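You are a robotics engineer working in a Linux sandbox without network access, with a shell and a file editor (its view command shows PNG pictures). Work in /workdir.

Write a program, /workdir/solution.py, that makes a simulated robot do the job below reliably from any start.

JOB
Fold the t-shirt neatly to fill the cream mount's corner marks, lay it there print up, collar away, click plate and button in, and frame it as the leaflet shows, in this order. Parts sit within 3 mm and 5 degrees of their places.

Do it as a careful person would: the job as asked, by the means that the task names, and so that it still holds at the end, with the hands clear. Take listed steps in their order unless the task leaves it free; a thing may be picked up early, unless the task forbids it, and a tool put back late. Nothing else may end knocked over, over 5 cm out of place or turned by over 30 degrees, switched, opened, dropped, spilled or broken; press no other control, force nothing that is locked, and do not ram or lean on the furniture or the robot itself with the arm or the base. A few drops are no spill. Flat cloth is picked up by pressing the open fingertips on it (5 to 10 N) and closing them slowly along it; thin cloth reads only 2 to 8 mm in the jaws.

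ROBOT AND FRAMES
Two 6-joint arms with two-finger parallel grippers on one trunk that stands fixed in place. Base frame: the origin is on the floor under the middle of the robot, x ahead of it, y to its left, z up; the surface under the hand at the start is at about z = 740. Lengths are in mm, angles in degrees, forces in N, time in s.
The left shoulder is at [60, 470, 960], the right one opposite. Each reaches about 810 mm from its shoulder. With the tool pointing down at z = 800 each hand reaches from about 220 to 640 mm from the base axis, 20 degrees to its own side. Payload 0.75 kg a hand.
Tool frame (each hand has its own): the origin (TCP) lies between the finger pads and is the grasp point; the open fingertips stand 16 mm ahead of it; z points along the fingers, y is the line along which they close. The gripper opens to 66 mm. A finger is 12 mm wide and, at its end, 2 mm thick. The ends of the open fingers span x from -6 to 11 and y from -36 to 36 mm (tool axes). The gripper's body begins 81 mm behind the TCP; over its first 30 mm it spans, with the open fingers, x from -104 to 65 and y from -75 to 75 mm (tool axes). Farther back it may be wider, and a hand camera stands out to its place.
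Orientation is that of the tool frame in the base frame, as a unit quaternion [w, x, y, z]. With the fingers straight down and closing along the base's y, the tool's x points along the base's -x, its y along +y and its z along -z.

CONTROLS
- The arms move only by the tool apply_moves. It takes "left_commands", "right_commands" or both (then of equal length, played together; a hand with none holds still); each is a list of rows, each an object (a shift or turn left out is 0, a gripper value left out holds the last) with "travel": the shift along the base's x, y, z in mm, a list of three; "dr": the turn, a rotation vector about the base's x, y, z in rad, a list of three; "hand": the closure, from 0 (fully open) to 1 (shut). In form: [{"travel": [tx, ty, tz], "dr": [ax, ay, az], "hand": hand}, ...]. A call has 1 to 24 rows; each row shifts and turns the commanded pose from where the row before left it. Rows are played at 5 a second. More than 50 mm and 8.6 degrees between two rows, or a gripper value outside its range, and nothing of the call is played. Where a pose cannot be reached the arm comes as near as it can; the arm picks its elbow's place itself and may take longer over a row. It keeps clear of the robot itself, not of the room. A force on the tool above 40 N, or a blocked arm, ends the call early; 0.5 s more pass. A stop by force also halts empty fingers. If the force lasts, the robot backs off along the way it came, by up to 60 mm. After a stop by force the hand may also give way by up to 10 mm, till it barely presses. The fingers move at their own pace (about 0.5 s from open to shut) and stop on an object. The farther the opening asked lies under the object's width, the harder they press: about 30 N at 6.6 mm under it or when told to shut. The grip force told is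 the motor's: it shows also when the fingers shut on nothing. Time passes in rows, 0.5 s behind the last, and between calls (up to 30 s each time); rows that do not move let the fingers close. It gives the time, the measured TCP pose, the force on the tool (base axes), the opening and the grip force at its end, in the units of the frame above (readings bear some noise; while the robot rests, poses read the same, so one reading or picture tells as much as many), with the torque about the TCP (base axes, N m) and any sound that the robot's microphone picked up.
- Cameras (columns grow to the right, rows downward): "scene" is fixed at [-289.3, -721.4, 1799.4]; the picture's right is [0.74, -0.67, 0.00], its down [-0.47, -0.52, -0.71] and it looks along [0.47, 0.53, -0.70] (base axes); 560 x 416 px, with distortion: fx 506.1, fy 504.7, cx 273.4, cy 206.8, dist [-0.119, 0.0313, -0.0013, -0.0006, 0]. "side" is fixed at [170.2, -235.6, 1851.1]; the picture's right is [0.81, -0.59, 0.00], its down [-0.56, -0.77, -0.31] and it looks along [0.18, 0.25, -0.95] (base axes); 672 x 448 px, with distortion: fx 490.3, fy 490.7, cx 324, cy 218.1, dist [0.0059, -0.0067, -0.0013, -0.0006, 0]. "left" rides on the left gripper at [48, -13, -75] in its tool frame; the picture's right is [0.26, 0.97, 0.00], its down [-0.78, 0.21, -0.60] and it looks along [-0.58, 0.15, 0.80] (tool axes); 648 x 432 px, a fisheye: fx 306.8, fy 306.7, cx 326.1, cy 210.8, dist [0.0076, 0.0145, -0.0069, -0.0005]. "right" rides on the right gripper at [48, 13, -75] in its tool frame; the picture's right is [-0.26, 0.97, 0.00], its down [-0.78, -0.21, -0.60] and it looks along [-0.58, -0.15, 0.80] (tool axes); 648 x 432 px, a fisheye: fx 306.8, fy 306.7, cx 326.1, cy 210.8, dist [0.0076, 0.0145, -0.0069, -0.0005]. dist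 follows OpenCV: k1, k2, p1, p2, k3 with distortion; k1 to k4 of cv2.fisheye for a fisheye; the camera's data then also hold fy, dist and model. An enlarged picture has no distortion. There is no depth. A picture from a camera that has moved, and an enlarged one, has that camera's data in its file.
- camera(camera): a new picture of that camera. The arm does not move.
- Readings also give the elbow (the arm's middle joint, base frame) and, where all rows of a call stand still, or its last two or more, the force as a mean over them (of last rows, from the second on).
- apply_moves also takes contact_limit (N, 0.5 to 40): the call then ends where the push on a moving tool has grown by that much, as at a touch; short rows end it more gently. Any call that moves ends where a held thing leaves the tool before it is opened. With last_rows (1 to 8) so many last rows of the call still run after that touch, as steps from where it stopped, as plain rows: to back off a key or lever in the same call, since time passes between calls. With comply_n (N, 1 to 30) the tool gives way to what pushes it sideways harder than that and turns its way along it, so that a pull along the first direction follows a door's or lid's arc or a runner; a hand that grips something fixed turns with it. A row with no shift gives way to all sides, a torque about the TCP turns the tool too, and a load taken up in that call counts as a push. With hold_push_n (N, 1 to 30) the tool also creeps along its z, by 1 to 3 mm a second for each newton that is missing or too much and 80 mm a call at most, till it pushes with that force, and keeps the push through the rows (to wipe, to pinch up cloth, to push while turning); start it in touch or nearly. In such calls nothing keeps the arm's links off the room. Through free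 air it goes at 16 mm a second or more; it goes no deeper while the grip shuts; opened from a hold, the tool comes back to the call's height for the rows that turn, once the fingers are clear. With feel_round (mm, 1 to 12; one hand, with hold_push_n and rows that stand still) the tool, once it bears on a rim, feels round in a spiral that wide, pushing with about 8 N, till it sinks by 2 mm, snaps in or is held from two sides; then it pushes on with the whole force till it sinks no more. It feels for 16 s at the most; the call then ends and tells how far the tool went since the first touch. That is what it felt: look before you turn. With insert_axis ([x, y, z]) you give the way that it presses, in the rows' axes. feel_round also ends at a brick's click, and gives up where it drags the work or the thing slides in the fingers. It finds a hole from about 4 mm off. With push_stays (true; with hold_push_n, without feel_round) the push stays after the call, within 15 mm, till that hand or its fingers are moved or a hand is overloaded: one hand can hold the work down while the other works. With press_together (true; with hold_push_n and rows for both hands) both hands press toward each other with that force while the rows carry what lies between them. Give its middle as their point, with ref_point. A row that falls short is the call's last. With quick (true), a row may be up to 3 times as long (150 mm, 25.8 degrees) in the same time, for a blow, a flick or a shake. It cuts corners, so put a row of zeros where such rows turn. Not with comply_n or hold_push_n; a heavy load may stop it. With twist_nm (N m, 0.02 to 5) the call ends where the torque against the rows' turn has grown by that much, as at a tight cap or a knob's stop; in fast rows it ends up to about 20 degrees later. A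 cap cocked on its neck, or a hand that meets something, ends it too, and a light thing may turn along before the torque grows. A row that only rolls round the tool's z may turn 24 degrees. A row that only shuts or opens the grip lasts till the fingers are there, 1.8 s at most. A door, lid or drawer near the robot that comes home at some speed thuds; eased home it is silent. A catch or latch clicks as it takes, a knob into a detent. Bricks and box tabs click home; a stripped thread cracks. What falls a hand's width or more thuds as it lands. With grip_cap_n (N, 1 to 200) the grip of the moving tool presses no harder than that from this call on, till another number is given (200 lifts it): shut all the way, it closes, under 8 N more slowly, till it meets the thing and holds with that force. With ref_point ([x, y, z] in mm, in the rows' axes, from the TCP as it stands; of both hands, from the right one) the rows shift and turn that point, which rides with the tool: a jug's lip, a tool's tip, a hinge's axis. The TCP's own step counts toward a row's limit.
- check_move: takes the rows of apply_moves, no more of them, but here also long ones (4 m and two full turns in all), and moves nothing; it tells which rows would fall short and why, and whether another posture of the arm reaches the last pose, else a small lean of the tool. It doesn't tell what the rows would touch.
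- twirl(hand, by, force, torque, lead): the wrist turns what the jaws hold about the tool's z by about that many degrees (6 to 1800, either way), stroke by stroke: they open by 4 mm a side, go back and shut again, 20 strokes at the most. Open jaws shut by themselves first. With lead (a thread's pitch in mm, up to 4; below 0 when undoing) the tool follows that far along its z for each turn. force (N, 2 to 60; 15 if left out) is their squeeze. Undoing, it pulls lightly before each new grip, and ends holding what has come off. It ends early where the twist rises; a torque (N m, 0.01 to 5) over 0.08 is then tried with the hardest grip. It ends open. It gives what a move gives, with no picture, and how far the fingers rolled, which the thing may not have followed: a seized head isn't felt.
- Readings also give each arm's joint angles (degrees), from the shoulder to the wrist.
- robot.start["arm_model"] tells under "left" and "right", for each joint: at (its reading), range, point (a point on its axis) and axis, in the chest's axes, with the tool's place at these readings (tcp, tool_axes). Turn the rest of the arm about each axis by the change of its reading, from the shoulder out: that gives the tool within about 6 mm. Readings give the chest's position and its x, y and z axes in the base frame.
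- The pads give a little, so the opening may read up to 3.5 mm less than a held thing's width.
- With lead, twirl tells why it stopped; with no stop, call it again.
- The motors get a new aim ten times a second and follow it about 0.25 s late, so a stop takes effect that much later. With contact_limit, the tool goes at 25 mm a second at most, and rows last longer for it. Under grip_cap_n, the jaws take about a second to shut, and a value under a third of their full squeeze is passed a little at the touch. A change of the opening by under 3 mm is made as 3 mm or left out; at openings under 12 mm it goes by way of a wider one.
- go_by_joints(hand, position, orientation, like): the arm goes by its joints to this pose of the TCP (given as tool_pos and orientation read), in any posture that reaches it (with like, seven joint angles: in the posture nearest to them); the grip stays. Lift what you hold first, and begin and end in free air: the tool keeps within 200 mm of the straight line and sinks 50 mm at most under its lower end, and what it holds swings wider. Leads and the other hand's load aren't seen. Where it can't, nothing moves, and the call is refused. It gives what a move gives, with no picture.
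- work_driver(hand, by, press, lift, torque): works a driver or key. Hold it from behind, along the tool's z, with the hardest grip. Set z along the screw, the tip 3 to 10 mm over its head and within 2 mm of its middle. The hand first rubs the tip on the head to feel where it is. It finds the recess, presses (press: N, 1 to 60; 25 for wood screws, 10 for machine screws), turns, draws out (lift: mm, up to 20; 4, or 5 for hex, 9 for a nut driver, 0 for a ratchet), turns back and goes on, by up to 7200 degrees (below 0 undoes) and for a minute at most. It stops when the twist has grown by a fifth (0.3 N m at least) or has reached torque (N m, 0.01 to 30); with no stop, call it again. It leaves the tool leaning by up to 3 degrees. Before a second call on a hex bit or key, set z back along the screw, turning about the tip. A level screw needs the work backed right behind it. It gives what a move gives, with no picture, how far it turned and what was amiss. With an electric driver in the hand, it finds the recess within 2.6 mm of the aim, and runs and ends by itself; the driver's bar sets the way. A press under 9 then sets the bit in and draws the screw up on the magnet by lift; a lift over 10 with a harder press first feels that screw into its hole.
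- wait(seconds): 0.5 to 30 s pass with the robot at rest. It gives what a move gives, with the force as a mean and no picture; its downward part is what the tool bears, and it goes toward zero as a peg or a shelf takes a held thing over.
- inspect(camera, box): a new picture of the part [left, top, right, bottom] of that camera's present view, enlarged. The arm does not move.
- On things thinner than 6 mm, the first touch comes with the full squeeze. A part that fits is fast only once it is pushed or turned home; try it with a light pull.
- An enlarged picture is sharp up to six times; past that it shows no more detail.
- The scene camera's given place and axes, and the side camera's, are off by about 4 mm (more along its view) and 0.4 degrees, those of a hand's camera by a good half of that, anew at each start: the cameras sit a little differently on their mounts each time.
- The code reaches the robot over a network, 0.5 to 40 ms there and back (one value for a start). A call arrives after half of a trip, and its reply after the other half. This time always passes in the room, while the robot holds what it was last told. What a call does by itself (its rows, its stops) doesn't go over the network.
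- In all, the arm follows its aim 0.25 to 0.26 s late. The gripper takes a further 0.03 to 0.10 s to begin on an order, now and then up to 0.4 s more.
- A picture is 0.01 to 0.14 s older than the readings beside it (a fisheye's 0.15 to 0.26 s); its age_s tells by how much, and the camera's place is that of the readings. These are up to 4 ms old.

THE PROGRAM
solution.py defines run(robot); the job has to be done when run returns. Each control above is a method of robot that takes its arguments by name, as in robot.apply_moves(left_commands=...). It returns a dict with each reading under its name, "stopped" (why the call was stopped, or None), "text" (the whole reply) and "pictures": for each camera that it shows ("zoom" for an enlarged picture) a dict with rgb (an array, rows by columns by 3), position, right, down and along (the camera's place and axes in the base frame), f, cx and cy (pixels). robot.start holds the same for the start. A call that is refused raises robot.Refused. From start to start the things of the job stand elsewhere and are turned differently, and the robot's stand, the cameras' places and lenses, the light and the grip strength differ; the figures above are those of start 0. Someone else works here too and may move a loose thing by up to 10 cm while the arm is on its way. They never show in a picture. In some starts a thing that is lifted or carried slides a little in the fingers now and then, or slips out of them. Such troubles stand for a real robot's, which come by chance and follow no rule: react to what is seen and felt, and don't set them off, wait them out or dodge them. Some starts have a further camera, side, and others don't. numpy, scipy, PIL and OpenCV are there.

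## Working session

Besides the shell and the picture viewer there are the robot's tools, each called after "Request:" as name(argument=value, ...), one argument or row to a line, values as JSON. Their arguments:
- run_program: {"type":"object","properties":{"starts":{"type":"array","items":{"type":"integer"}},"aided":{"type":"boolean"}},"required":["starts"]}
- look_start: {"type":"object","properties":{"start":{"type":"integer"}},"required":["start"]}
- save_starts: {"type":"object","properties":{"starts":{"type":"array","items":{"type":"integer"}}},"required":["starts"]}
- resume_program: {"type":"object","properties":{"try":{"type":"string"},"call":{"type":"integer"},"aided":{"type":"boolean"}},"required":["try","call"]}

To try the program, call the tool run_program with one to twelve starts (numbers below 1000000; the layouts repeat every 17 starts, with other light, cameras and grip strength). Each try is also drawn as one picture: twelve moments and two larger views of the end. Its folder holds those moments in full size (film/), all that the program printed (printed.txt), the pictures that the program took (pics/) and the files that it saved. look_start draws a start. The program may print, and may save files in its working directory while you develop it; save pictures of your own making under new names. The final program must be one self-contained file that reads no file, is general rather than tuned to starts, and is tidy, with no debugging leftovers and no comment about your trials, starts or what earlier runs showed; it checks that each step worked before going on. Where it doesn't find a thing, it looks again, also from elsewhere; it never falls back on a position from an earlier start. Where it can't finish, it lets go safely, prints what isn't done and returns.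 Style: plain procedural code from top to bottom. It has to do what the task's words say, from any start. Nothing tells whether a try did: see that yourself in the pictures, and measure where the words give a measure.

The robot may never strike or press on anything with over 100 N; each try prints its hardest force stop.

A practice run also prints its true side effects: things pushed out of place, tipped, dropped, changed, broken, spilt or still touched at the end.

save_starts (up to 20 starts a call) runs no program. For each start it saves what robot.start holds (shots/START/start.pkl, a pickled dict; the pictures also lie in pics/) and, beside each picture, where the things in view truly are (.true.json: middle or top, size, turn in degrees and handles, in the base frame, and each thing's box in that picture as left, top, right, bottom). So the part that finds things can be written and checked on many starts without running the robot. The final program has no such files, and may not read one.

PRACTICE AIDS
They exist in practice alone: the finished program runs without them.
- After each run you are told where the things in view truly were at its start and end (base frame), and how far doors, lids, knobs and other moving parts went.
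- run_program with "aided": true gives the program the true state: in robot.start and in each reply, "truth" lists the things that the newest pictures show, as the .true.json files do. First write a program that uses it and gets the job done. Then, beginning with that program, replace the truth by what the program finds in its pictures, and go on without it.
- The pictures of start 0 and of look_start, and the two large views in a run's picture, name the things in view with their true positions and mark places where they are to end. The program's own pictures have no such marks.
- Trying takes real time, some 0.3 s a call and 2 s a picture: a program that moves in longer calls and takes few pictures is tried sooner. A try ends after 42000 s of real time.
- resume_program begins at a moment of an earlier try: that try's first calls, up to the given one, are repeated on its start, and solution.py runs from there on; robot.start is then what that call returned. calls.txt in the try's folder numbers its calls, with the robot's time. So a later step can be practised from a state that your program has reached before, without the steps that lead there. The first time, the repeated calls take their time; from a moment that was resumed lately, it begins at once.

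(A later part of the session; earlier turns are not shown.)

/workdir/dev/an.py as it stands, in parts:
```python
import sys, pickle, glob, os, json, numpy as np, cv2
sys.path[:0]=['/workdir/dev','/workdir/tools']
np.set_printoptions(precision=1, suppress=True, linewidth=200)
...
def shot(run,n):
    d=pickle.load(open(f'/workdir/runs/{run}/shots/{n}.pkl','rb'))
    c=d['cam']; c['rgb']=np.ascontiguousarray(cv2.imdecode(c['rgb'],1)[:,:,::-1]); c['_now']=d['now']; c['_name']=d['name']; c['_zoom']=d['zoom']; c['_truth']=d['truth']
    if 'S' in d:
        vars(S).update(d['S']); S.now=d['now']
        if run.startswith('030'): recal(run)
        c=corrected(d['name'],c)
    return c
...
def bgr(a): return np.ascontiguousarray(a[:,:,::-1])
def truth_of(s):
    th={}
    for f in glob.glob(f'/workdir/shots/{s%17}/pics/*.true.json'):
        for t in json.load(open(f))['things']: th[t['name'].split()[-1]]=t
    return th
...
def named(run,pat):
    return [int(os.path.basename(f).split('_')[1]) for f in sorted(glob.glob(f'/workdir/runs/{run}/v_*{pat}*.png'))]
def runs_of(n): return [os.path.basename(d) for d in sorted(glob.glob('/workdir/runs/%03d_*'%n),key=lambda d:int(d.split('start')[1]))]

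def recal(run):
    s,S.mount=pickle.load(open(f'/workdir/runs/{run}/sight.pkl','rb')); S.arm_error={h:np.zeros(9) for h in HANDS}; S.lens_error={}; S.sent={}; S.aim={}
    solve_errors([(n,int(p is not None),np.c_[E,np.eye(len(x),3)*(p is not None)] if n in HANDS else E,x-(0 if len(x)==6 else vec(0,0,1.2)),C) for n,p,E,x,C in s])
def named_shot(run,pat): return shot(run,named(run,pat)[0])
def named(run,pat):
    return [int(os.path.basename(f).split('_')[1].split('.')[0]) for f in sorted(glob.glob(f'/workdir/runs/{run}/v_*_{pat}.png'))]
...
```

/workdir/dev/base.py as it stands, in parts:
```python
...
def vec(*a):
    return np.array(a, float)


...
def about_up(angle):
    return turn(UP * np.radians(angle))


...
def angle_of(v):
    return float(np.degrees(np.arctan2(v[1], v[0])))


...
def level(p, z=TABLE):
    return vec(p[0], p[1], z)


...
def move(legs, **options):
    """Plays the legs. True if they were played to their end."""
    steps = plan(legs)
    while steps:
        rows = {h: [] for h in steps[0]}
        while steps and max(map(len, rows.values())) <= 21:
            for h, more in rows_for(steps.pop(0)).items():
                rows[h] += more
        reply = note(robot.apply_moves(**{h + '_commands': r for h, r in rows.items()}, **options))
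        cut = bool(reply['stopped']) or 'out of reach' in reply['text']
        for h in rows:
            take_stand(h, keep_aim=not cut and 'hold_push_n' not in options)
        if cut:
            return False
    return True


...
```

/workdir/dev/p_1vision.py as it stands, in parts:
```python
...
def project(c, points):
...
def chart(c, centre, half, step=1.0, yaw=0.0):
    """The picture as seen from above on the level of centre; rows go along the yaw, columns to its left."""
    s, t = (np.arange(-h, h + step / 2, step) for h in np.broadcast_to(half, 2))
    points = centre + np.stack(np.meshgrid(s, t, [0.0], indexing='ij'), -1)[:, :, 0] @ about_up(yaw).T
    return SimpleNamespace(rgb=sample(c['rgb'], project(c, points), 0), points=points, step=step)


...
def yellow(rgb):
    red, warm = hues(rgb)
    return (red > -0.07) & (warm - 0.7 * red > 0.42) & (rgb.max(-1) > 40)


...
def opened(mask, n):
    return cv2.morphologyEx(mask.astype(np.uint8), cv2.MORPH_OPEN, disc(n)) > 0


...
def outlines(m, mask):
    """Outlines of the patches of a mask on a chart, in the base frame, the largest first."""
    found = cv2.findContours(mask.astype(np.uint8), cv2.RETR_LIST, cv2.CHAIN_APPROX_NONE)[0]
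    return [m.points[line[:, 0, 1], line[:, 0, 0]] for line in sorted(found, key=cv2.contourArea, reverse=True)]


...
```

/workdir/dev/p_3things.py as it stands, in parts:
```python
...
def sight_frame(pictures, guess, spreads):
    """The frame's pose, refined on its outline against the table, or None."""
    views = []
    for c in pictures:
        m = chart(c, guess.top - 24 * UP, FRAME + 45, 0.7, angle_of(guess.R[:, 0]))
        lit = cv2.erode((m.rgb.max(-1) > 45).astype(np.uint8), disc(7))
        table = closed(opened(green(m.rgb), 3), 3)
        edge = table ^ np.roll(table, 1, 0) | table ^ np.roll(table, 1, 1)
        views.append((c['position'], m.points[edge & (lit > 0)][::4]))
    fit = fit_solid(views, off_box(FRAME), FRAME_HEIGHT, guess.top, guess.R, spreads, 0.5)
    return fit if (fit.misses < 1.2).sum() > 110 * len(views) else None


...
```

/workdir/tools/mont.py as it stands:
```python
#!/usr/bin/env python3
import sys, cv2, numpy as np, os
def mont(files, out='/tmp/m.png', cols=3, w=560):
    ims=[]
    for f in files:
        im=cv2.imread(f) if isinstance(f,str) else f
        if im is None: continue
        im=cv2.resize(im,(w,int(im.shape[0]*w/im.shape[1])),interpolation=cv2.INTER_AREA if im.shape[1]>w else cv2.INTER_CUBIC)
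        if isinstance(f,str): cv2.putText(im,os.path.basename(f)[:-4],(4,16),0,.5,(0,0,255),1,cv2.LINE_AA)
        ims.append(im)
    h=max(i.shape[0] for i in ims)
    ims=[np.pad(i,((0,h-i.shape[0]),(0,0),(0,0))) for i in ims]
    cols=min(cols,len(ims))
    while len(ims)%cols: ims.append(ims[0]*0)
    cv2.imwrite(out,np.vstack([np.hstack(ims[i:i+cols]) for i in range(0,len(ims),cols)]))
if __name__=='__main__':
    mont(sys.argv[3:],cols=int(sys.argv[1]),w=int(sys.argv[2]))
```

```bash
cd /workdir && cat > /tmp/t.py <<'E'
exec(open('/workdir/dev/an.py').read())
for s in range(17):
    t=truth_of(s); M=vec(*t['holder']['centre'])+[177.4,5,0]; sh=t['t-shirt']; c=np.array(sh['own_corners'])
    f=t.get('frame'); p=t.get('plate'); b=t.get('button')
    print(s,'M',M[:2].round(),'B',c[1][:2],'C',c[2][:2],'A',c[0][:2],'hd %.0f'%angle_of(c[2]-c[1]),'F',f and (f['centre'][:2],f['yaw']),'P-M',p and (vec(*p['centre'])-M)[:2].round(),'Bt-M',b and (vec(*b['centre'])-M)[:2].round())
E
python3 /tmp/t.py; for d in runs/011_start18 runs/011_start52 runs/011_start1; do tail -n 1 $d/log.txt | cut -c1-120; grep -o 't=[0-9.]*' $d/log.txt | tail -1; done; nproc; W=150 tools/l 11 18 | head -60
```

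```text
0 M [ 410. -247.] B [345.   9.] C [461. 131.] A [493. -27.] hd 46 F ([417.0, 362.0], -8.0) P-M [-102. -117.] Bt-M [-100.  147.]
1 M [ 510. -248.] B [417.  22.] C [499. 168.] A [569.  24.] hd 61 F ([546.0, 376.0], -80.0) P-M [ 83. 134.] Bt-M [-147. -117.]
2 M [ 510. -348.] B [430.   4.] C [546. 125.] A [577. -33.] hd 46 F ([466.0, 253.0], -93.0) P-M [-193.  126.] Bt-M [-139.  221.]
3 M [ 460. -198.] B [367.  72.] C [449. 218.] A [519.  74.] hd 61 F ([541.0, 405.0], -4.0) P-M [-64. 119.] Bt-M [-185. -139.]
4 M [ 510. -448.] B [ 417. -178.] C [499. -32.] A [ 569. -176.] hd 61 F ([529.0, 120.0], 92.0) P-M [-37. 188.] Bt-M [-193.  260.]
5 M [ 460. -298.] B [ 391. -110.] C [435.  62.] A [535. -68.] hd 76 F ([450.0, 294.0], 5.0) P-M [-51. 152.] Bt-M [-142.  -29.]
6 M [ 460. -298.] B [392. -89.] C [454.  67.] A [542. -68.] hd 68 F ([407.0, 307.0], 6.0) P-M [-124.  206.] Bt-M [-120.  130.]
7 M [ 460. -297.] B [403. -55.] C [513.  71.] A [551. -85.] hd 49 F ([484.0, 311.0], -67.0) P-M [-131.  157.] Bt-M [-168. -133.]
8 M [ 460. -498.] B [ 386. -289.] C [ 438. -122.] A [ 535. -253.] hd 73 F ([428.0, 134.0], 101.0) P-M [-59. 175.] Bt-M [-142.  381.]
9 M [ 510. -248.] B [474. -34.] C [525. 126.] A [622.  -3.] hd 72 F ([482.0, 337.0], 70.0) P-M [-123.  195.] Bt-M [-224. -132.]
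10 M [ 510. -247.] B [417.  23.] C [499. 169.] A [569.  24.] hd 61 F ([546.0, 341.0], -75.0) P-M [-139.  132.] Bt-M [  5. 149.]
11 M [ 510. -248.] B [417.  22.] C [499. 168.] A [569.  24.] hd 61 F ([545.0, 365.0], 120.0) P-M [ 36. 131.] Bt-M [-167.  111.]
12 M [ 460. -197.] B [367.  73.] C [449. 219.] A [519.  74.] hd 61 F ([491.0, 406.0], 97.0) P-M [ 83. 138.] Bt-M [-158. -130.]
13 M [ 460. -298.] B [367. -28.] C [449. 118.] A [519. -26.] hd 61 F ([461.0, 260.0], -87.0) P-M [-98. 113.] Bt-M [-154.  224.]
14 M [ 560. -398.] B [ 458. -164.] C [543. -19.] A [ 609. -166.] hd 60 F ([553.0, 200.0], -2.0) P-M [-167.  250.] Bt-M [-201.  128.]
15 M [ 460. -298.] B [409. -84.] C [480.  68.] A [560. -72.] hd 65 F ([515.0, 319.0], -91.0) P-M [-174.  265.] Bt-M [-160.  169.]
16 M [ 510. -247.] B [417.  23.] C [499. 169.] A [569.  24.] hd 61 F ([556.0, 330.0], 105.0) P-M [  5. 147.] Bt-M [-174. -128.]
#47 inspect {'camera': 'scene', 'box': [192, 178, 314, 287]} real 0.4/2892
t=158.4
#39 inspect {'camera': 'scene', 'box': [256, 181, 353, 245]} real 0.5/2478
t=110.9
#40 inspect {'camera': 'scene', 'box': [200, 162, 315, 260]} real 0.7/2265
t=107.2
2
== 011_start18
#1 {left: 8, right: 8} real 3.8/4 t=2.2 | l [247.7, 481.4, 1043.9] F[5.1, -0.9, 4.1] gap 66.0 | r [252.3, -478.5, 1040.3] F[6.4, -0.4, 3.9] gap 66.0
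#2 {right: 24} real 11.9/16 t=8.3 | r [568.9, -149.5, 827.0] F[22.3, 14.2, -2.2] gap 18.9
#3 {right: 24} real 12.2/28 t=13.8 | r [413.6, -449.0, 873.6] F[-1.7, 0.0, -5.2] gap 44.7
#4 {right: 1} real 1.6/29 t=14.5 | r [414.8, -449.1, 911.1] F[-1.2, 0.0, -5.4] gap 44.7
#5 {left: 15} real 20.1/50 t=18.0 | l [421.6, 29.6, 757.1] F[-0.8, -0.4, 6.5] gap 35.9
#6 {left: 7, hold_push_n: 7} real 56.6/106 t=20.7 | l [422.2, 27.1, 757.1] F[-9.8, 10.5, 10.6] gap 2.3
pinch left [425. 28. 740.] [422.4 26.8 741.1] 2.3
#7 {left: 4} real 39.2/145 t=22.1 | l [373.6, 87.9, 776.1] F[8.0, -8.4, -6.0] gap 2.2
#8 {right: 18} real 134.4/280 t=26.8 | r [532.1, 11.6, 796.1] F[-0.5, -1.5, -4.6] gap 1.8
#9 {left: 24, right: 24} real 146.2/426 t=32.1 | l [495.8, 148.0, 918.8] F[13.4, -10.3, -0.4] gap 2.2 | r [494.9, -99.0, 922.8] F[14.8, 13.7, -0.4] ga
#10 {left: 11, right: 11} real 83.8/510 t=34.9 | l [315.3, 148.7, 764.9] F[2.3, -2.1, 2.7] gap 2.1 | r [314.0, -99.3, 768.6] F[3.8, 5.4, 0.4] gap 1.6
#11 {left: 6, right: 6} real 178.0/688 t=42.2 | l [310.5, 155.8, 847.1] F[-0.4, 1.6, -5.5] gap 16.1 | r [311.3, -104.6, 852.9] F[-1.2, -0.9, -5.5] gap
#12 {left: 9, right: 9} real 7.0/695 t=44.5 | l [249.4, 478.7, 1027.2] F[-0.1, 0.0, -5.2] gap 16.1 | r [248.5, -479.3, 1036.4] F[-0.9, 0.2, -5.3] gap 
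#13 inspect side real 0.9/696
#14 {left: 14} real 50.9/747 t=48.5 | l [571.0, 173.0, 758.4] F[7.3, -4.5, 15.7] gap 35.8
#15 {left: 7, hold_push_n: 7} real 272.1/1019 t=56.0 | l [568.4, 171.1, 758.5] F[-4.2, 2.1, 9.2] gap 6.6
pinch left [567.6 173.2 740. ] [568.5 171. 742.5] 6.6
#16 {left: 14} real 109.5/1128 t=59.3 | l [558.7, 38.8, 766.7] F[3.7, -2.7, 3.8] gap 3.5
#17 {left: 6} real 103.4/1232 t=62.6 | l [546.0, 49.1, 832.1] F[7.7, -6.0, -4.7] gap 13.5
#18 {left: 10} real 15.3/1247 t=65.1 | l [297.8, 399.5, 909.1] F[7.7, -3.9, -0.2] gap 16.5
#19 {right: 15} real 32.3/1279 t=68.6 | r [557.3, -126.2, 760.5] F[-13.6, -9.0, 12.8] gap 35.5
#20 {right: 7, hold_push_n: 7} real 189.0/1468 t=76.3 | r [557.2, -120.6, 761.2] F[-1.5, -1.2, 9.1] gap 6.6
pinch right [ 559.2 -122.7 740. ] [ 558.5 -119.4 745.3] 6.6
#21 {right: 14} real 93.6/1562 t=79.7 | r [562.1, 11.1, 767.3] F[1.3, 0.2, 5.8] gap 3.6
#22 {right: 6} real 57.8/1620 t=82.0 | r [539.9, -8.2, 822.9] F[-1.0, -1.2, -5.9] gap 15.6
#23 {right: 10} real 14.4/1634 t=84.5 | r [302.9, -401.6, 909.5] F[7.6, 3.1, -0.3] gap 15.6
#24 {left: 4, right: 4} real 2.8/1637 t=85.9 | l [248.1, 481.3, 1024.2] F[-0.8, -0.8, -5.7] gap 16.5 | r [247.2, -481.1, 1027.0] F[-2.2, 2.1, -5.3] ga
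#25 inspect side real 1.8/1639
#26 {left: 14} real 43.8/1682 t=89.8 | l [332.7, 74.9, 758.4] F[-6.4, 9.3, 23.1] gap 37.4
#27 {left: 7, hold_push_n: 7} real 239.3/1922 t=96.5 | l [333.3, 75.7, 758.6] F[-0.6, 0.8, 9.7] gap 7.0
pinch left [331.8 71.7 740. ] [333.3 75.8 742.6] 7.0
#28 {left: 8} real 75.7/1997 t=98.6 | l [315.3, 67.7, 762.6] F[-3.5, 6.4, 4.3] gap 4.4
#29 {left: 6} real 242.2/2240 t=106.0 | l [316.2, 61.2, 843.8] F[0.0, 1.9, -5.5] gap 16.4
#30 {left: 8} real 9.5/2249 t=108.2 | l [295.6, 397.9, 913.4] F[6.6, -1.8, -0.3] gap 16.4
#31 {right: 16} real 35.3/2284 t=111.9 | r [330.3, 35.0, 760.7] F[-1.9, -5.7, 20.9] gap 35.4
#32 {right: 7, hold_push_n: 7} real 302.9/2587 t=123.6 | r [331.0, 33.1, 761.0] F[4.7, 7.8, 10.1] gap 6.9
pinch right [329.2 36.7 740. ] [331. 33. 745.] 6.9
#33 {right: 8} real 37.4/2625 t=125.7 | r [314.2, 1.6, 761.7] F[6.1, 10.7, 4.9] gap 3.1
#34 {right: 6} real 23.4/2648 t=127.7 | r [311.6, 3.0, 837.0] F[-0.4, -0.9, -4.6] gap 16.1
#35 {right: 9} real 3.8/2652 t=130.0 | r [299.9, -398.4, 912.2] F[7.3, 2.9, -0.8] gap 16.1
#36 {left: 4, right: 4} real 2.3/2654 t=131.3 | l [245.1, 476.9, 1027.6] F[-0.6, -1.5, -4.9] gap 16.4 | r [242.2, -479.6, 1025.4] F[-0.8, 1.3, -4.3] g
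#37 inspect side real 0.9/2655
#38 {left: 16} real 12.9/2668 t=135.1 | l [619.7, 89.2, 759.2] F[-11.5, 8.3, 15.2] gap 34.5
#39 {left: 7, hold_push_n: 7} real 76.8/2745 t=142.6 | l [616.7, 85.1, 759.0] F[7.6, -5.9, 9.7] gap 2.0
pinch left [622.2 87.6 740. ] [622.9 80.9 744.9] 2.0
#40 {right: 17} real 37.1/2782 t=146.6 | r [615.3, -45.2, 759.4] F[-11.2, -9.8, 16.6] gap 34.3
#41 {right: 7, hold_push_n: 7} real 26.4/2809 t=148.9 | r [611.1, -38.6, 759.6] F[-9.6, -6.1, 12.5] gap 2.1
pinch right [618.5 -40.4 740. ] [619. -32.4 747.1] 2.1
#42 {left: 18, right: 18} real 43.6/2852 t=153.0 | l [314.2, 109.6, 765.6] F[2.7, -2.9, 4.0] gap 2.0 | r [309.4, -47.2, 766.0] F[-0.6, -0.4, 7.9] gap 
#43 inspect side real 0.7/2853
#44 {left: 6, right: 6} real 30.9/2884 t=155.8 | l [296.1, 132.7, 844.6] F[-0.5, 1.4, -6.5] gap 21.8 | r [294.3, -68.2, 836.3] F[-0.9, -1.2, -6.2] gap
#45 {left: 10, right: 10} real 7.5/2891 t=158.4 | l [247.7, 485.1, 1020.8] F[-1.3, -0.9, -4.8] gap 21.8 | r [242.8, -485.9, 1013.7] F[-1.1, 1.1, -6.2]
#46 inspect side real 0.6/2892
#47 inspect scene real 0.4/2892
```

```bash
cd /workdir && tools/v 11 'flat,side,sleeves,hems,held,packet,*' 8 230 18,52,35 2>&1 | tail -3; ls runs/011_start52 runs/011_start18 | grep v_; python3 -c "
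import cv2; print(cv2.imread('/tmp/m.png').shape)"
```

```text
v_013_flat_side.png
v_025_sleeves_side.png
v_037_hems_side.png
v_043_held_side.png
v_046_packet_side.png
v_047_packet_scene.png
v_013_flat_side.png
v_021_side_side.png
v_029_side_side.png
v_035_held_side.png
v_038_packet_side.png
v_039_packet_scene.png
(510, 1840, 3)
```

View /tmp/m.png

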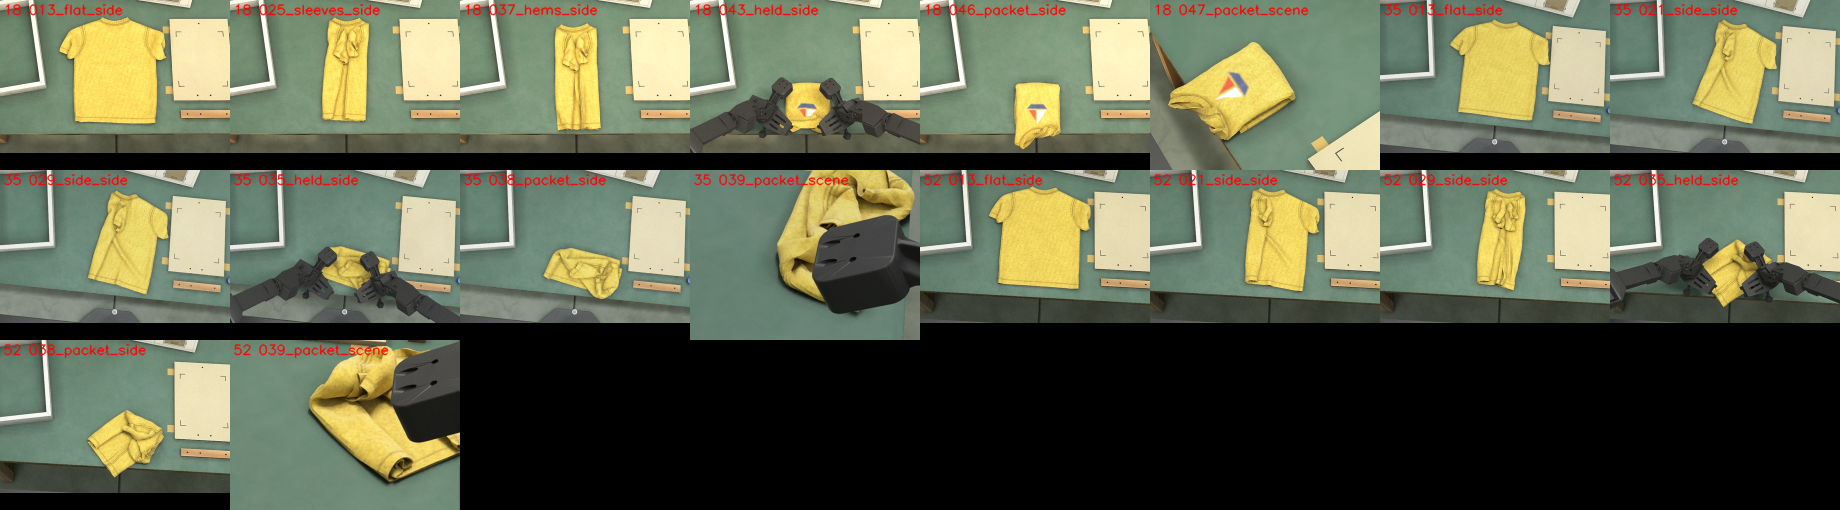

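```bash
cd /workdir && grep -H -i "left the tool\|slid\|slip" runs/*/log.txt runs/*/printed.txt | sed -E 's/apply_moves//; s/real [^ ]*//' | cut -c1-330 | head -20; echo; for d in runs/011_*; do echo $d $(grep '^shirt' $d/log.txt | head -2 | sed -E "s/.*own_corners': \[(\[[^]]*\]), (\[[^]]*\]).*/\1/" | tr '\n' ' '); done; for s in 35 52; do grep -E "pinch|STOP" runs/011_start$s/log.txt | cut -c1-200; done
```

```text
runs/011_start188/log.txt:#34  {'left_commands': 18, 'right_commands': 18}  t=103.2 | l [568.4, 103.4, 804.3] F[-3.3, 3.5, 0.0] gap 0.0 | r [569.4, -57.7, 799.5] F[-0.4, 0.2, 0.3] gap 2.5 ['stopped in row 4 (left hand): the held thing left the tool; the commanded pose is now the measured one'] STOP stopped in row 4 (left hand): 
runs/011_start86/log.txt:#20  {'right_commands': 7, 'hold_push_n': 7}  t=69.2 | r [552.6, -141.7, 766.9] F[-0.7, 0.4, 0.7] gap 22.1 ['stopped in row 3 (right hand): the held thing left the tool; the commanded pose is now the measured one'] STOP stopped in row 3 (right hand): the held thing left the tool; the commanded pose is no
runs/011_start86/log.txt:#27  {'left_commands': 7, 'hold_push_n': 7}  t=84.5 | l [327.4, 75.2, 760.1] F[0.5, -0.8, 2.7] gap 26.5 ['stopped in row 2 (left hand): the held thing left the tool; the commanded pose is now the measured one'] STOP stopped in row 2 (left hand): the held thing left the tool; the commanded pose is now the
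runs/021_start188/log.txt:#37  {'left_commands': 18, 'right_commands': 18}  t=104.5 | l [446.5, 79.0, 889.7] F[0.2, -0.3, -0.3] gap 0.0 | r [450.4, -38.3, 886.4] F[2.4, 1.3, 0.2] gap 1.8 ['stopped in row 10 (left hand): the held thing left the tool; the commanded pose is now the measured one'] STOP stopped in row 10 (left hand):

runs/011_start1 [569.0, 24.0, 775.0] [553.0, 19.0, 770.0]
runs/011_start103 [569.0, 24.0, 775.0] [552.0, 19.0, 770.0]
runs/011_start120 [569.0, 24.0, 775.0] [548.0, 18.0, 770.0]
runs/011_start137 [569.0, 24.0, 775.0] [551.0, 19.0, 770.0]
runs/011_start154 [569.0, 24.0, 775.0] [549.0, 18.0, 770.0]
runs/011_start171 [569.0, 24.0, 775.0] [553.0, 19.0, 770.0]
runs/011_start18 [569.0, 24.0, 775.0] [551.0, 19.0, 770.0]
runs/011_start188 [569.0, 24.0, 775.0] [551.0, 19.0, 770.0]
runs/011_start35 [569.0, 24.0, 775.0] [550.0, 19.0, 770.0]
runs/011_start52 [569.0, 24.0, 775.0] [553.0, 19.0, 770.0]
runs/011_start69 [569.0, 24.0, 775.0] [551.0, 19.0, 770.0]
runs/011_start86 [569.0, 24.0, 775.0] [550.0, 19.0, 770.0]
pinch left [425.  27. 740.] [424.3  23.7 741.5] 2.3
pinch left [564.8 165.7 740. ] [565.6 164.3 742.1] 3.6
pinch right [321.2 142.2 740. ] [325.7 140.8 743.1] 0.0
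#22 apply_moves {'right_commands': 15} real 38.5/1713 t=79.3 | r [550.3, -136.7, 766.0] F[-3.0, -2.1, 0.8] gap 36.3 ['stops so far: 1, the hardest at 42 N', 'stopped in row 15 (right hand): the force 
pinch right [ 558.1 -130.2  740. ] [ 556.8 -132.7  743.3] 0.0
pinch left [315.8 -95.7 740. ] [319.5 -93.  741.9] 0.0
pinch left [619.9  80.4 740. ] [617.6  74.4 743.8] 0.0
pinch right [617.  -47.5 740. ] [622.8 -43.8 745.9] 5.0
pinch left [425.  27. 740.] [423.6  25.9 741.7] 2.2
pinch left [568.3 167.5 740. ] [569.  160.4 743. ] 3.6
pinch right [357.9 146.6 740. ] [363.  146.8 744.1] 0.0
pinch right [ 562.6 -128.4  740. ] [ 560.2 -122.7  744.6] 3.0
pinch left [353.1 -99.4 740. ] [356.6 -92.9 742.5] 2.2
pinch left [623.7  82.4 740. ] [621.6  77.4 743.7] 0.0
pinch right [621.2 -45.6 740. ] [623.9 -44.2 746.6] 1.6
```

```bash
cd /workdir && for n in 012 013 014 015 016 017 018 020 021 022 023; do d=$(ls -d runs/${n}_* | head -1); echo "=== $d $(ls $d | grep -c v_)"; done; for n in 012 016 018 021 023; do d=$(ls -d runs/${n}_* | head -1); echo "== $n"; awk '/^def run\(/,0' $d/solution.py | cut -c1-260; done
```

```text
=== runs/012_start188 4
=== runs/013_start188 4
=== runs/014_start188 4
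=== runs/015_start188 4
=== runs/016_start188 4
=== runs/017_start188 4
=== runs/018_start188 4
=== runs/020_start188 5
=== runs/021_start188 5
=== runs/022_start188 5
=== runs/023_start188 5
== 012
def run(r):
    dev_begin(r,'011_start188',29); quick_fix(); v=run_no()-12
    o,u,w,a,b=box_of(look('strip')); o=o-u*a/2
    def P(s,d,h,z=0): return o+u*s+w*d*SG[h]+UP*z
    if v in(0,1):
        d=b/2-[12,8][v]
        pinch_many({h:(P(12,d,h),attitude(-SG[h]*[50,0][v],(0,-SG[h]*[10,20][v]))) for h in HANDS})
        carry({h:P(a-35,d,h,25) for h in HANDS},{h:115 for h in HANDS},8,speed=180)
        top('held'); let_go(HANDS,26,(8,8,0))
    elif v==2:
        h='right'; pinch_many({h:(P(8,0,h),attitude(90))})
        carry({h:P(a-25,0,h,25)},{h:115},8,speed=180); top('held'); let_go([h],26,(12,0,0))
    park(); box_of(look('packet',z=755)); snap('packet','scene',P(a*.75,0,'left'),170); shirt()
== 016
def run(r):
    dev_begin(r,'011_start188',29,28); quick_fix(); v=run_no()-15
    o,u,w,a,b=box_of(look('strip')); o=o-u*a/2
    def P(s,d,h,z=0): return o+u*s+w*d*SG[h]+UP*z
    if v==0:
        d=b/2-18
        scoop({h:(P(0,d,h),unit(-u+.5*SG[h]*w)) for h in HANDS},tilt=20,slide=10)
    elif v==1:
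        d=b/2-12
        scoop({h:(P(14,b/2-3,h),w*SG[h]) for h in HANDS},tilt=20,slide=10)
    elif v==2:
        d=b/2-20
        pinch_many({h:(P(14,d,h),attitude(-SG[h]*20,(0,-SG[h]*3))) for h in HANDS},opening=30,rows=4)
    hs=HANDS
    if v==3:
        hs=['right']; d=0; scoop({'right':(P(0,0,'right'),-u)},tilt=20,slide=10)
    carry({h:P(a-35,d,h,30) for h in hs},{h:115 for h in hs},8,speed=180)
    top('held'); let_go(hs,26,(8,8*(v<3),0))
    park(); box_of(look('packet',z=755)); snap('packet','scene',P(a*.75,0,'left'),170); shirt()
== 018
def run(r):
    dev_begin(r,'011_start188',29,28); quick_fix(); v=run_no()-15
    o,u,w,a,b=box_of(look('strip')); o=o-u*a/2
    def P(s,d,h,z=0): return o+u*s+w*d*SG[h]+UP*z
    if v==0:
        d=b/2-18
        scoop({h:(P(0,d,h),unit(-u+.5*SG[h]*w)) for h in HANDS},tilt=20,slide=10)
    elif v==1:
        d=b/2-12
        scoop({h:(P(14,b/2-3,h),w*SG[h]) for h in HANDS},tilt=20,slide=10)
    elif v==2:
        d=b/2-20
        pinch_many({h:(P(14,d,h),attitude(-SG[h]*20,(0,-SG[h]*3))) for h in HANDS},opening=30,rows=4)
    hs=HANDS
    if v==3:
        hs=['right']; d=0; scoop({'right':(P(0,0,'right'),-u)},tilt=20,slide=10)
    carry({h:P(a-35,d,h,30) for h in hs},{h:115 for h in hs},8,speed=180)
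    top('held'); let_go(hs,26,(8,8*(v<3),0))
    park(); box_of(look('packet',z=755)); snap('packet','scene',P(a*.75,0,'left'),170); shirt()
== 021
def run(r):
    dev_begin(r,'011_start188',29,28); quick_fix(); v=run_no()-20
    o,u,w,a,b=box_of(look('strip')); o=o-u*a/2
    def P(s,d,h,z=0): return o+u*s+w*d*SG[h]+UP*z
    hs=HANDS
    if v==0:
        d=b/2-22; nip({h:(P(19,d,h),attitude(-SG[h]*90,(0,-SG[h]*35))) for h in HANDS},22)
    elif v==1:
        d=b/2-22; nip({h:(P(12,d,h),attitude(0,(SG[h]*28,0))) for h in HANDS},24)
    elif v==2:
        hs=['right']; d=0; nip({'right':(P(12,0,'right'),attitude(0))},50,steps=4)
    elif v==3:
        hs=['right']; d=0; nip({'right':(P(19,0,'right'),attitude(90))},22)
    go_both(*[[way(at(h)+[-10,0,40]) if h in hs else way() for h in HANDS]]); snap('lift','scene',P(40,0,'left'),130)
    carry({h:P(a-35-70,d,h,35) for h in hs},{h:115 for h in hs},8,speed=180,R={h:attitude(0,(10,-SG[h]*30)) for h in hs} if v==1 else {})
    top('held'); let_go(hs,26,(8,8*(v<2),0))
    park(); box_of(look('packet',z=755)); snap('packet','scene',P(a*.6,0,'left'),170)
== 023
def run(r):
    dev_begin(r,'011_start188',29,28); quick_fix(); v=run_no()-20
    o,u,w,a,b=box_of(look('strip')); o=o-u*a/2
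    def P(s,d,h,z=0): return o+u*s+w*d*SG[h]+UP*z
    hs=HANDS
    if v==0:
        d=b/2-22; nip({h:(P(19,d,h),attitude(-SG[h]*90,(0,-SG[h]*35))) for h in HANDS},22)
    elif v==1:
        d=b/2-22; nip({h:(P(12,d,h),attitude(0,(SG[h]*28,0))) for h in HANDS},24)
    elif v==2:
        hs=['right']; d=0; nip({'right':(P(12,0,'right'),attitude(0))},50,steps=4)
    elif v==3:
        hs=['right']; d=0; nip({'right':(P(19,0,'right'),attitude(90))},22)
    go_both(*[[way(at(h)+[-10,0,40]) if h in hs else way() for h in HANDS]]); snap('lift','scene',P(40,0,'left'),130)
    carry({h:P(a-35-70,d,h,35) for h in hs},{h:115 for h in hs},8,speed=180,R={h:attitude(0,(10,-SG[h]*30)) for h in hs} if v==1 else {})
    top('held'); let_go(hs,26,(8,8*(v<2),0))
    park(); box_of(look('packet',z=755)); snap('packet','scene',P(a*.6,0,'left'),170)
```

```bash
cd /workdir && tools/v 11 'side' 6 300 1,69,137,86,154,171,188,103,120 && python3 - <<'E'
import glob,cv2,sys
sys.path.insert(0,'/workdir/tools')
from mont import mont
ims=[]
for s in (1,69,137,86,154,188,171,103,120):
    fs=sorted(f for f in glob.glob(f'/workdir/runs/011_start{s}/v_*_side.png') if 'held' not in f and 'flat' not in f)
    for f in fs:
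        im=cv2.imread(f); h,w=im.shape[:2]; im=im[:, w//6:-w//6]; im=cv2.resize(im,(210,int(im.shape[0]*210/im.shape[1])),interpolation=cv2.INTER_AREA)
        cv2.putText(im,f"{s} m{(s//17)%4} "+f.split('/v_')[1][4:-9],(3,14),0,.45,(0,0,255),1,cv2.LINE_AA); ims.append(im)
mont(ims,cols=9,w=210)
E
```

```text
(no output)
```

View /tmp/m.png

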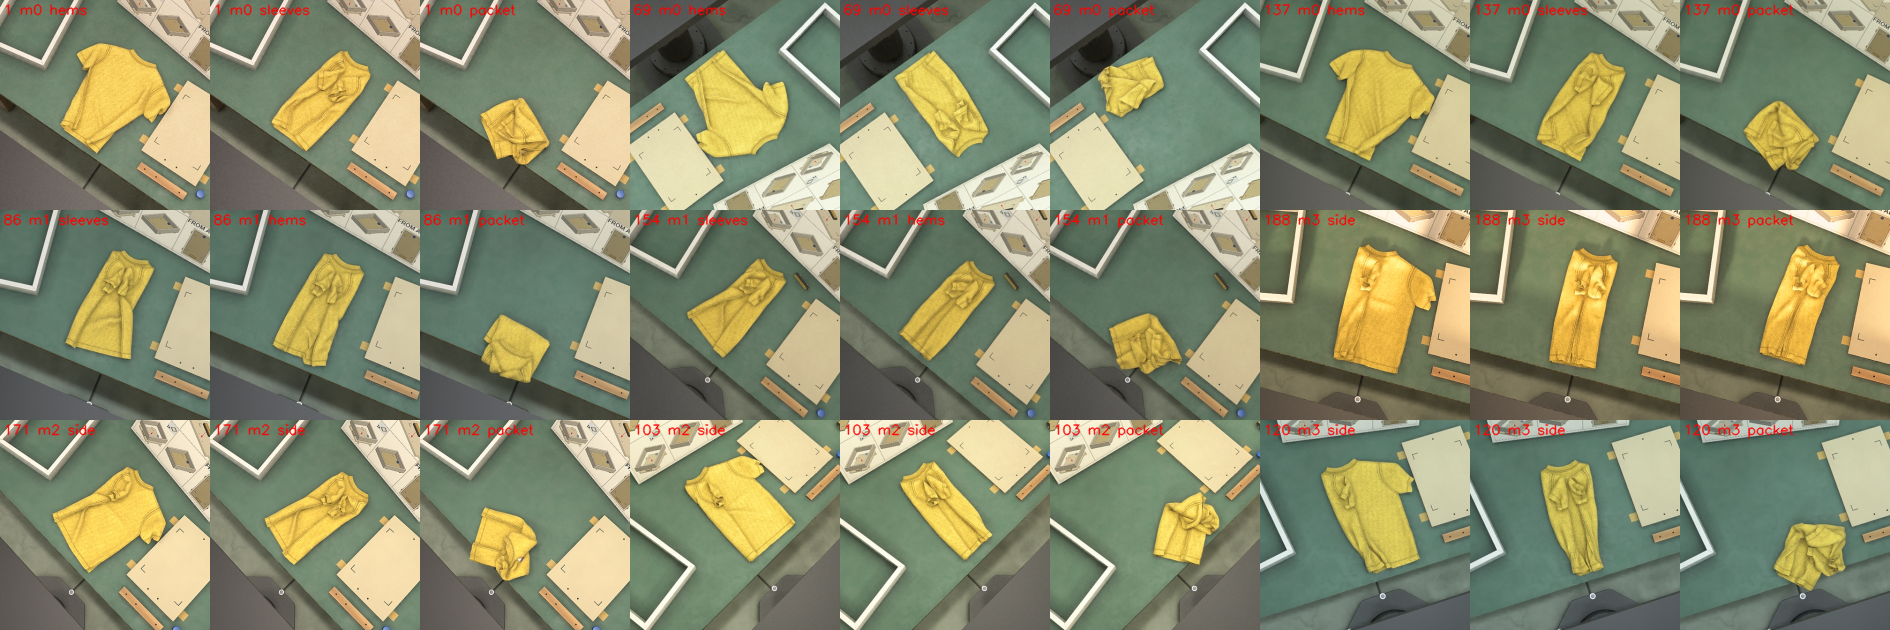

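```bash
cd /workdir && cat > /tmp/t.py <<'E'
exec(open('/workdir/dev/an.py').read())
ims=[]
for run in runs_of(30):
    s=int(run.split('start')[1]); t=truth_of(s)['t-shirt']; oc=np.array(t['own_corners']); A,B,C=oc[0],oc[1],oc[2]
    for pat in ('heap',):
        c=named_shot(run,pat); yaw=angle_of(C-B)-60
        m=chart(c,level(B,745)+about_up(yaw)@vec(90,30,0),140,0.9,yaw); im=bgr(m.rgb[::-1,::-1]).copy()
        def px(p):
            q=(p-m.points[-1,-1])@about_up(yaw); return int(-q[1]/m.step),int(-q[0]/m.step)
        for L in outlines(m,opened(yellow(m.rgb),3))[:1]:
            for p in L[::2]: im[px(p)[::-1]]=(0,0,255)
        for P in (A,B,C):
            e=c['position']; P=e+(P-e)*(745-e[2])/(P[2]-e[2]); cv2.circle(im,px(P),3,(255,0,0),-1)
        cv2.putText(im,'%d L%d'%(s,s%17),(3,14),0,.45,(0,0,255),1); ims.append(im)
mont(ims,cols=6,w=312)
E
python3 /tmp/t.py
```

```text
Traceback (most recent call last):
  File "/tmp/t.py", line 6, in <module>
    c=named_shot(run,pat); yaw=angle_of(C-B)-60
  File "<string>", line 39, in named_shot
  File "<string>", line 11, in shot
  File "<string>", line 38, in recal
  File "/workdir/dev/p_2calib.py", line 139, in solve_errors
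    take_stand(h)
    ~~~~~~~~~~^^^
  File "/workdir/dev/base.py", line 156, in take_stand
    S.reading[hand] = read_pose(hand)
    ^^^^^^^^^
AttributeError: 'types.SimpleNamespace' object has no attribute 'reading'
```

View /tmp/m.png

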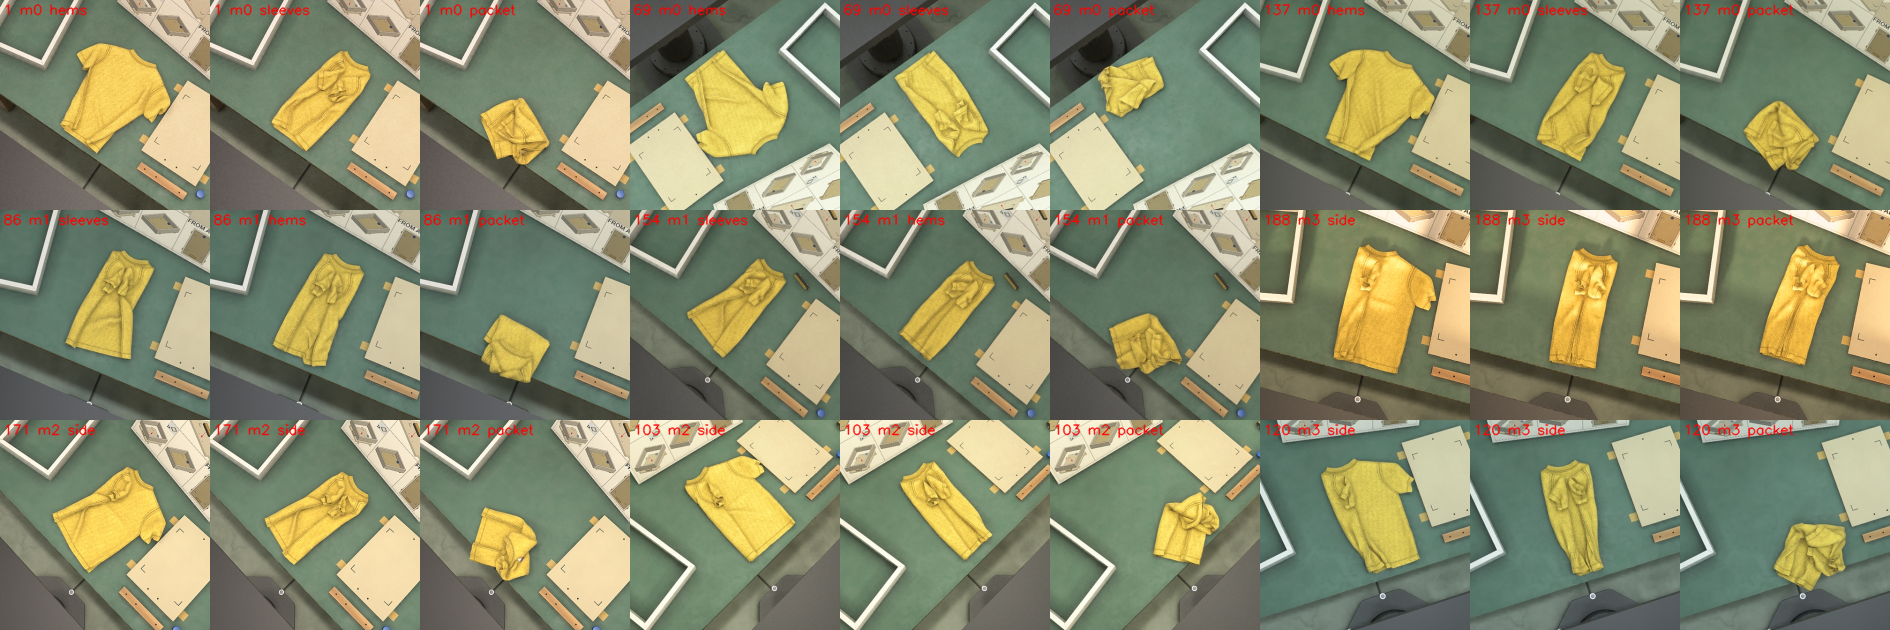

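```bash
cd /workdir && sed -i "s/S.lens_error={}; S.sent={}; S.aim={}/S.lens_error={}; S.sent={}; S.aim={}; S.reading={}; S.sense={h:np.zeros(6) for h in HANDS}/" dev/an.py && python3 /tmp/t.py && echo ok
```

```text
ok
```

View /tmp/m.png

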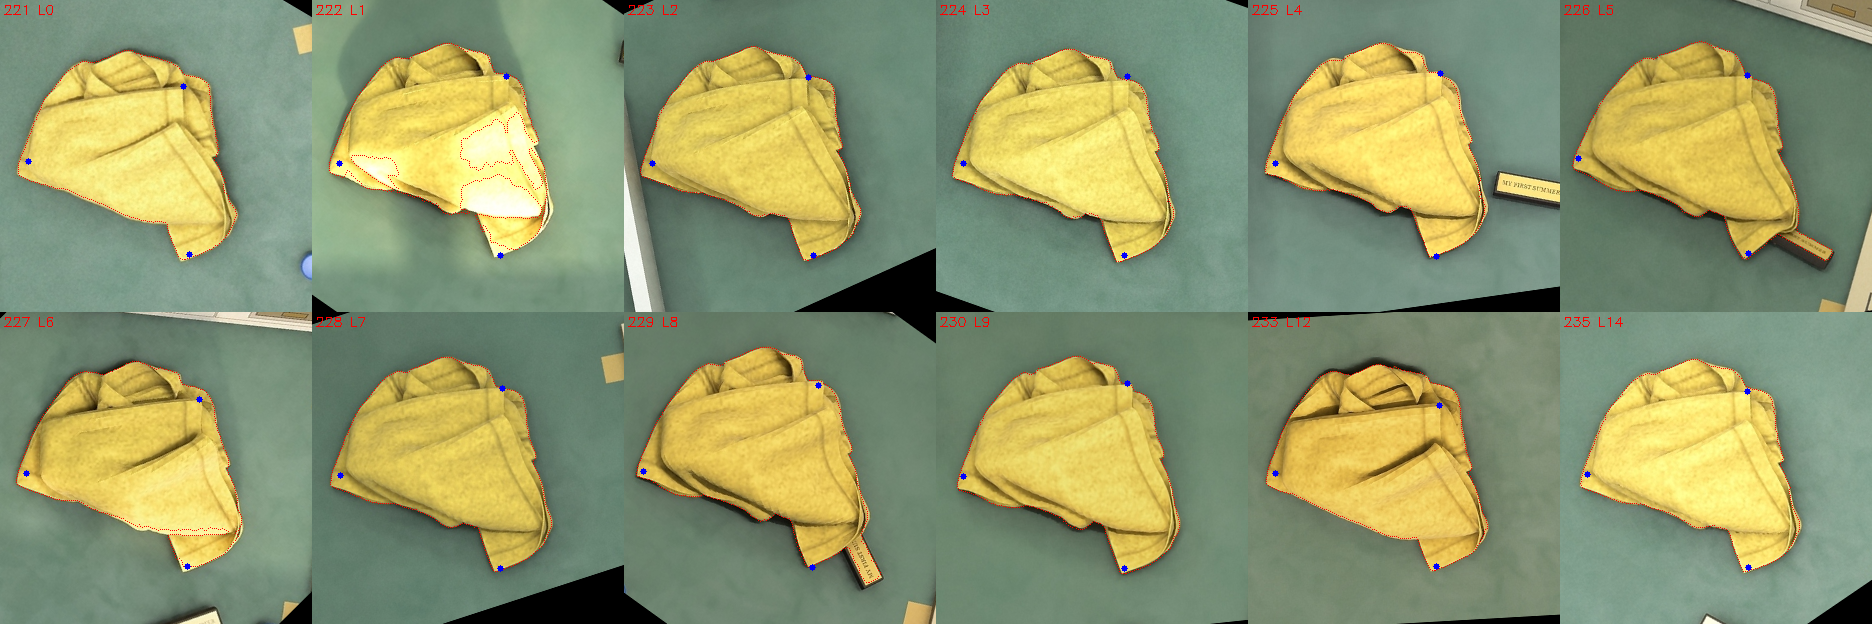

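```bash
cd /workdir && cat > /tmp/t.py <<'E'
exec(open('/workdir/dev/an.py').read())
for d in sorted(glob.glob('/workdir/shots/*'),key=lambda d:int(d.split('/')[-1])):
    s=int(d.split('/')[-1]); st=pickle.load(open(d+'/start.pkl','rb')); t=truth_of(s); M=vec(*t['holder']['centre'][:2],749)+[177.4,5,0]
    c=st['pictures']['side']; m=chart(c,M,(120,80),4).rgb.reshape(-1,3); m=m[m[:,0]>130]
    h=chart(c,vec(*t['t-shirt']['centre']),50,3).rgb.reshape(-1,3); h=h[h[:,0]>130]
    f=lambda a:[np.percentile(a,q,axis=0).astype(int).tolist() for q in (50,97)] if len(a)>20 else None
    print(s,'mount',f(m),'cloth',f(h))
E
python3 /tmp/t.py | sed 's/ //g; s/mount/ m/; s/cloth/ c/'
```

```text
0 m[[228,225,186],[242,239,200]] c[[241,220,102],[255,243,123]]
1 m[[242,217,172],[247,222,177]] c[[240,199,87],[253,218,103]]
2 m[[239,242,217],[245,249,225]] c[[239,225,117],[248,242,142]]
3 m[[255,253,212],[255,255,226]] c[[253,235,114],[255,254,135]]
4 m[[231,216,175],[242,227,185]] c[[231,201,91],[245,221,110]]
5 m[[232,228,188],[235,231,192]] c[[226,204,92],[244,225,107]]
6 m[[223,205,162],[241,225,183]] c[[244,210,91],[255,232,111]]
7 m[[251,254,222],[255,255,240]] c[[234,217,102],[254,255,185]]
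8 m[[186,168,138],[241,214,169]] c[[234,194,88],[252,236,146]]
9 m[[233,214,166],[237,218,170]] c[[236,200,85],[250,219,100]]
10 m[[255,251,204],[255,255,209]] c[[254,233,110],[255,249,129]]
11 m[[251,232,183],[254,236,186]] c[[254,223,103],[255,239,123]]
12 m[[200,189,159],[222,214,181]] c[[223,200,94],[236,219,114]]
13 m[[202,193,161],[207,199,166]] c[[195,172,77],[216,194,91]]
14 m[[246,235,191],[254,244,201]] c[[253,232,112],[255,249,132]]
15 m[[225,215,171],[228,219,175]] c[[228,202,88],[244,221,102]]
16 m[[254,232,192],[255,237,197]] c[[244,206,95],[255,225,113]]
17 m[[220,206,176],[248,240,209]] c[[242,218,110],[254,238,138]]
18 m[[254,249,196],[255,255,203]] c[[254,234,108],[255,253,134]]
19 m[[247,226,178],[253,232,188]] c[[246,207,89],[255,227,107]]
22 m[[234,223,185],[245,237,201]] c[[240,216,106],[252,234,133]]
25 m[[219,193,152],[231,204,160]] c[[231,188,80],[255,216,98]]
34 m[[196,187,150],[219,212,173]] c[[228,206,95],[240,224,114]]
39 m[[204,191,159],[232,224,193]] c[[233,210,108],[241,230,132]]
42 m[[228,213,169],[241,227,181]] c[[244,209,94],[255,239,123]]
100 m[[199,188,157],[203,192,164]] c[[197,170,78],[218,192,90]]
101 m[[223,207,165],[228,212,170]] c[[220,189,82],[235,208,100]]
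102 m[[174,166,139],[192,186,155]] c[[198,176,82],[212,194,97]]
1000 m[[255,244,196],[255,248,200]] c[[253,225,101],[255,242,117]]
1001 m[[209,193,157],[241,226,184]] c[[235,202,89],[252,223,106]]
5000 m[[236,233,203],[244,241,212]] c[[238,222,113],[250,239,135]]
5001 m[[230,204,159],[237,212,164]] c[[219,180,76],[243,202,99]]
99999 m[[235,219,174],[243,231,189]] c[[226,192,84],[243,218,109]]
123456 m[[255,255,230],[255,255,234]] c[[234,216,99],[251,238,118]]
654321 m[[226,211,176],[255,254,214]] c[[252,224,107],[255,253,146]]
```

```bash
cd /workdir && cat > /tmp/t.py <<'E'
exec(open('/workdir/dev/an.py').read())
import ast
ims=[]
def raw(run,n):
    d=pickle.load(open(f'/workdir/runs/{run}/shots/{n}.pkl','rb')); c=d['cam']; c['rgb']=np.ascontiguousarray(cv2.imdecode(c['rgb'],1)[:,:,::-1]); return c,d['truth']
for run,pat in [(r,'laid_side') for r in runs_of(9)]+[(r,'B_scene') for r in runs_of(10)]:
    ns=named(run,pat)
    if not ns: continue
    c,tr=raw(run,ns[0]); im=bgr(c['rgb']).copy(); t=[t for t in tr if 'shirt' in t['name']]
    if t:
        for P,n in zip(t[0]['own_corners']+[t[0]['neck']],'ABCDN'):
            u=tuple(int(v) for v in project(c,vec(*P))); cv2.circle(im,u,4,(255,0,0),-1); cv2.putText(im,n,(u[0]+5,u[1]),0,.8,(0,0,255),2)
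    cv2.putText(im,run+' v%d'%(int(run.split('start')[1])//17),(3,24),0,.8,(0,0,255),2); ims.append(im)
mont(ims,cols=5,w=380)
E
python3 /tmp/t.py && echo ok
```

```text
ok
```

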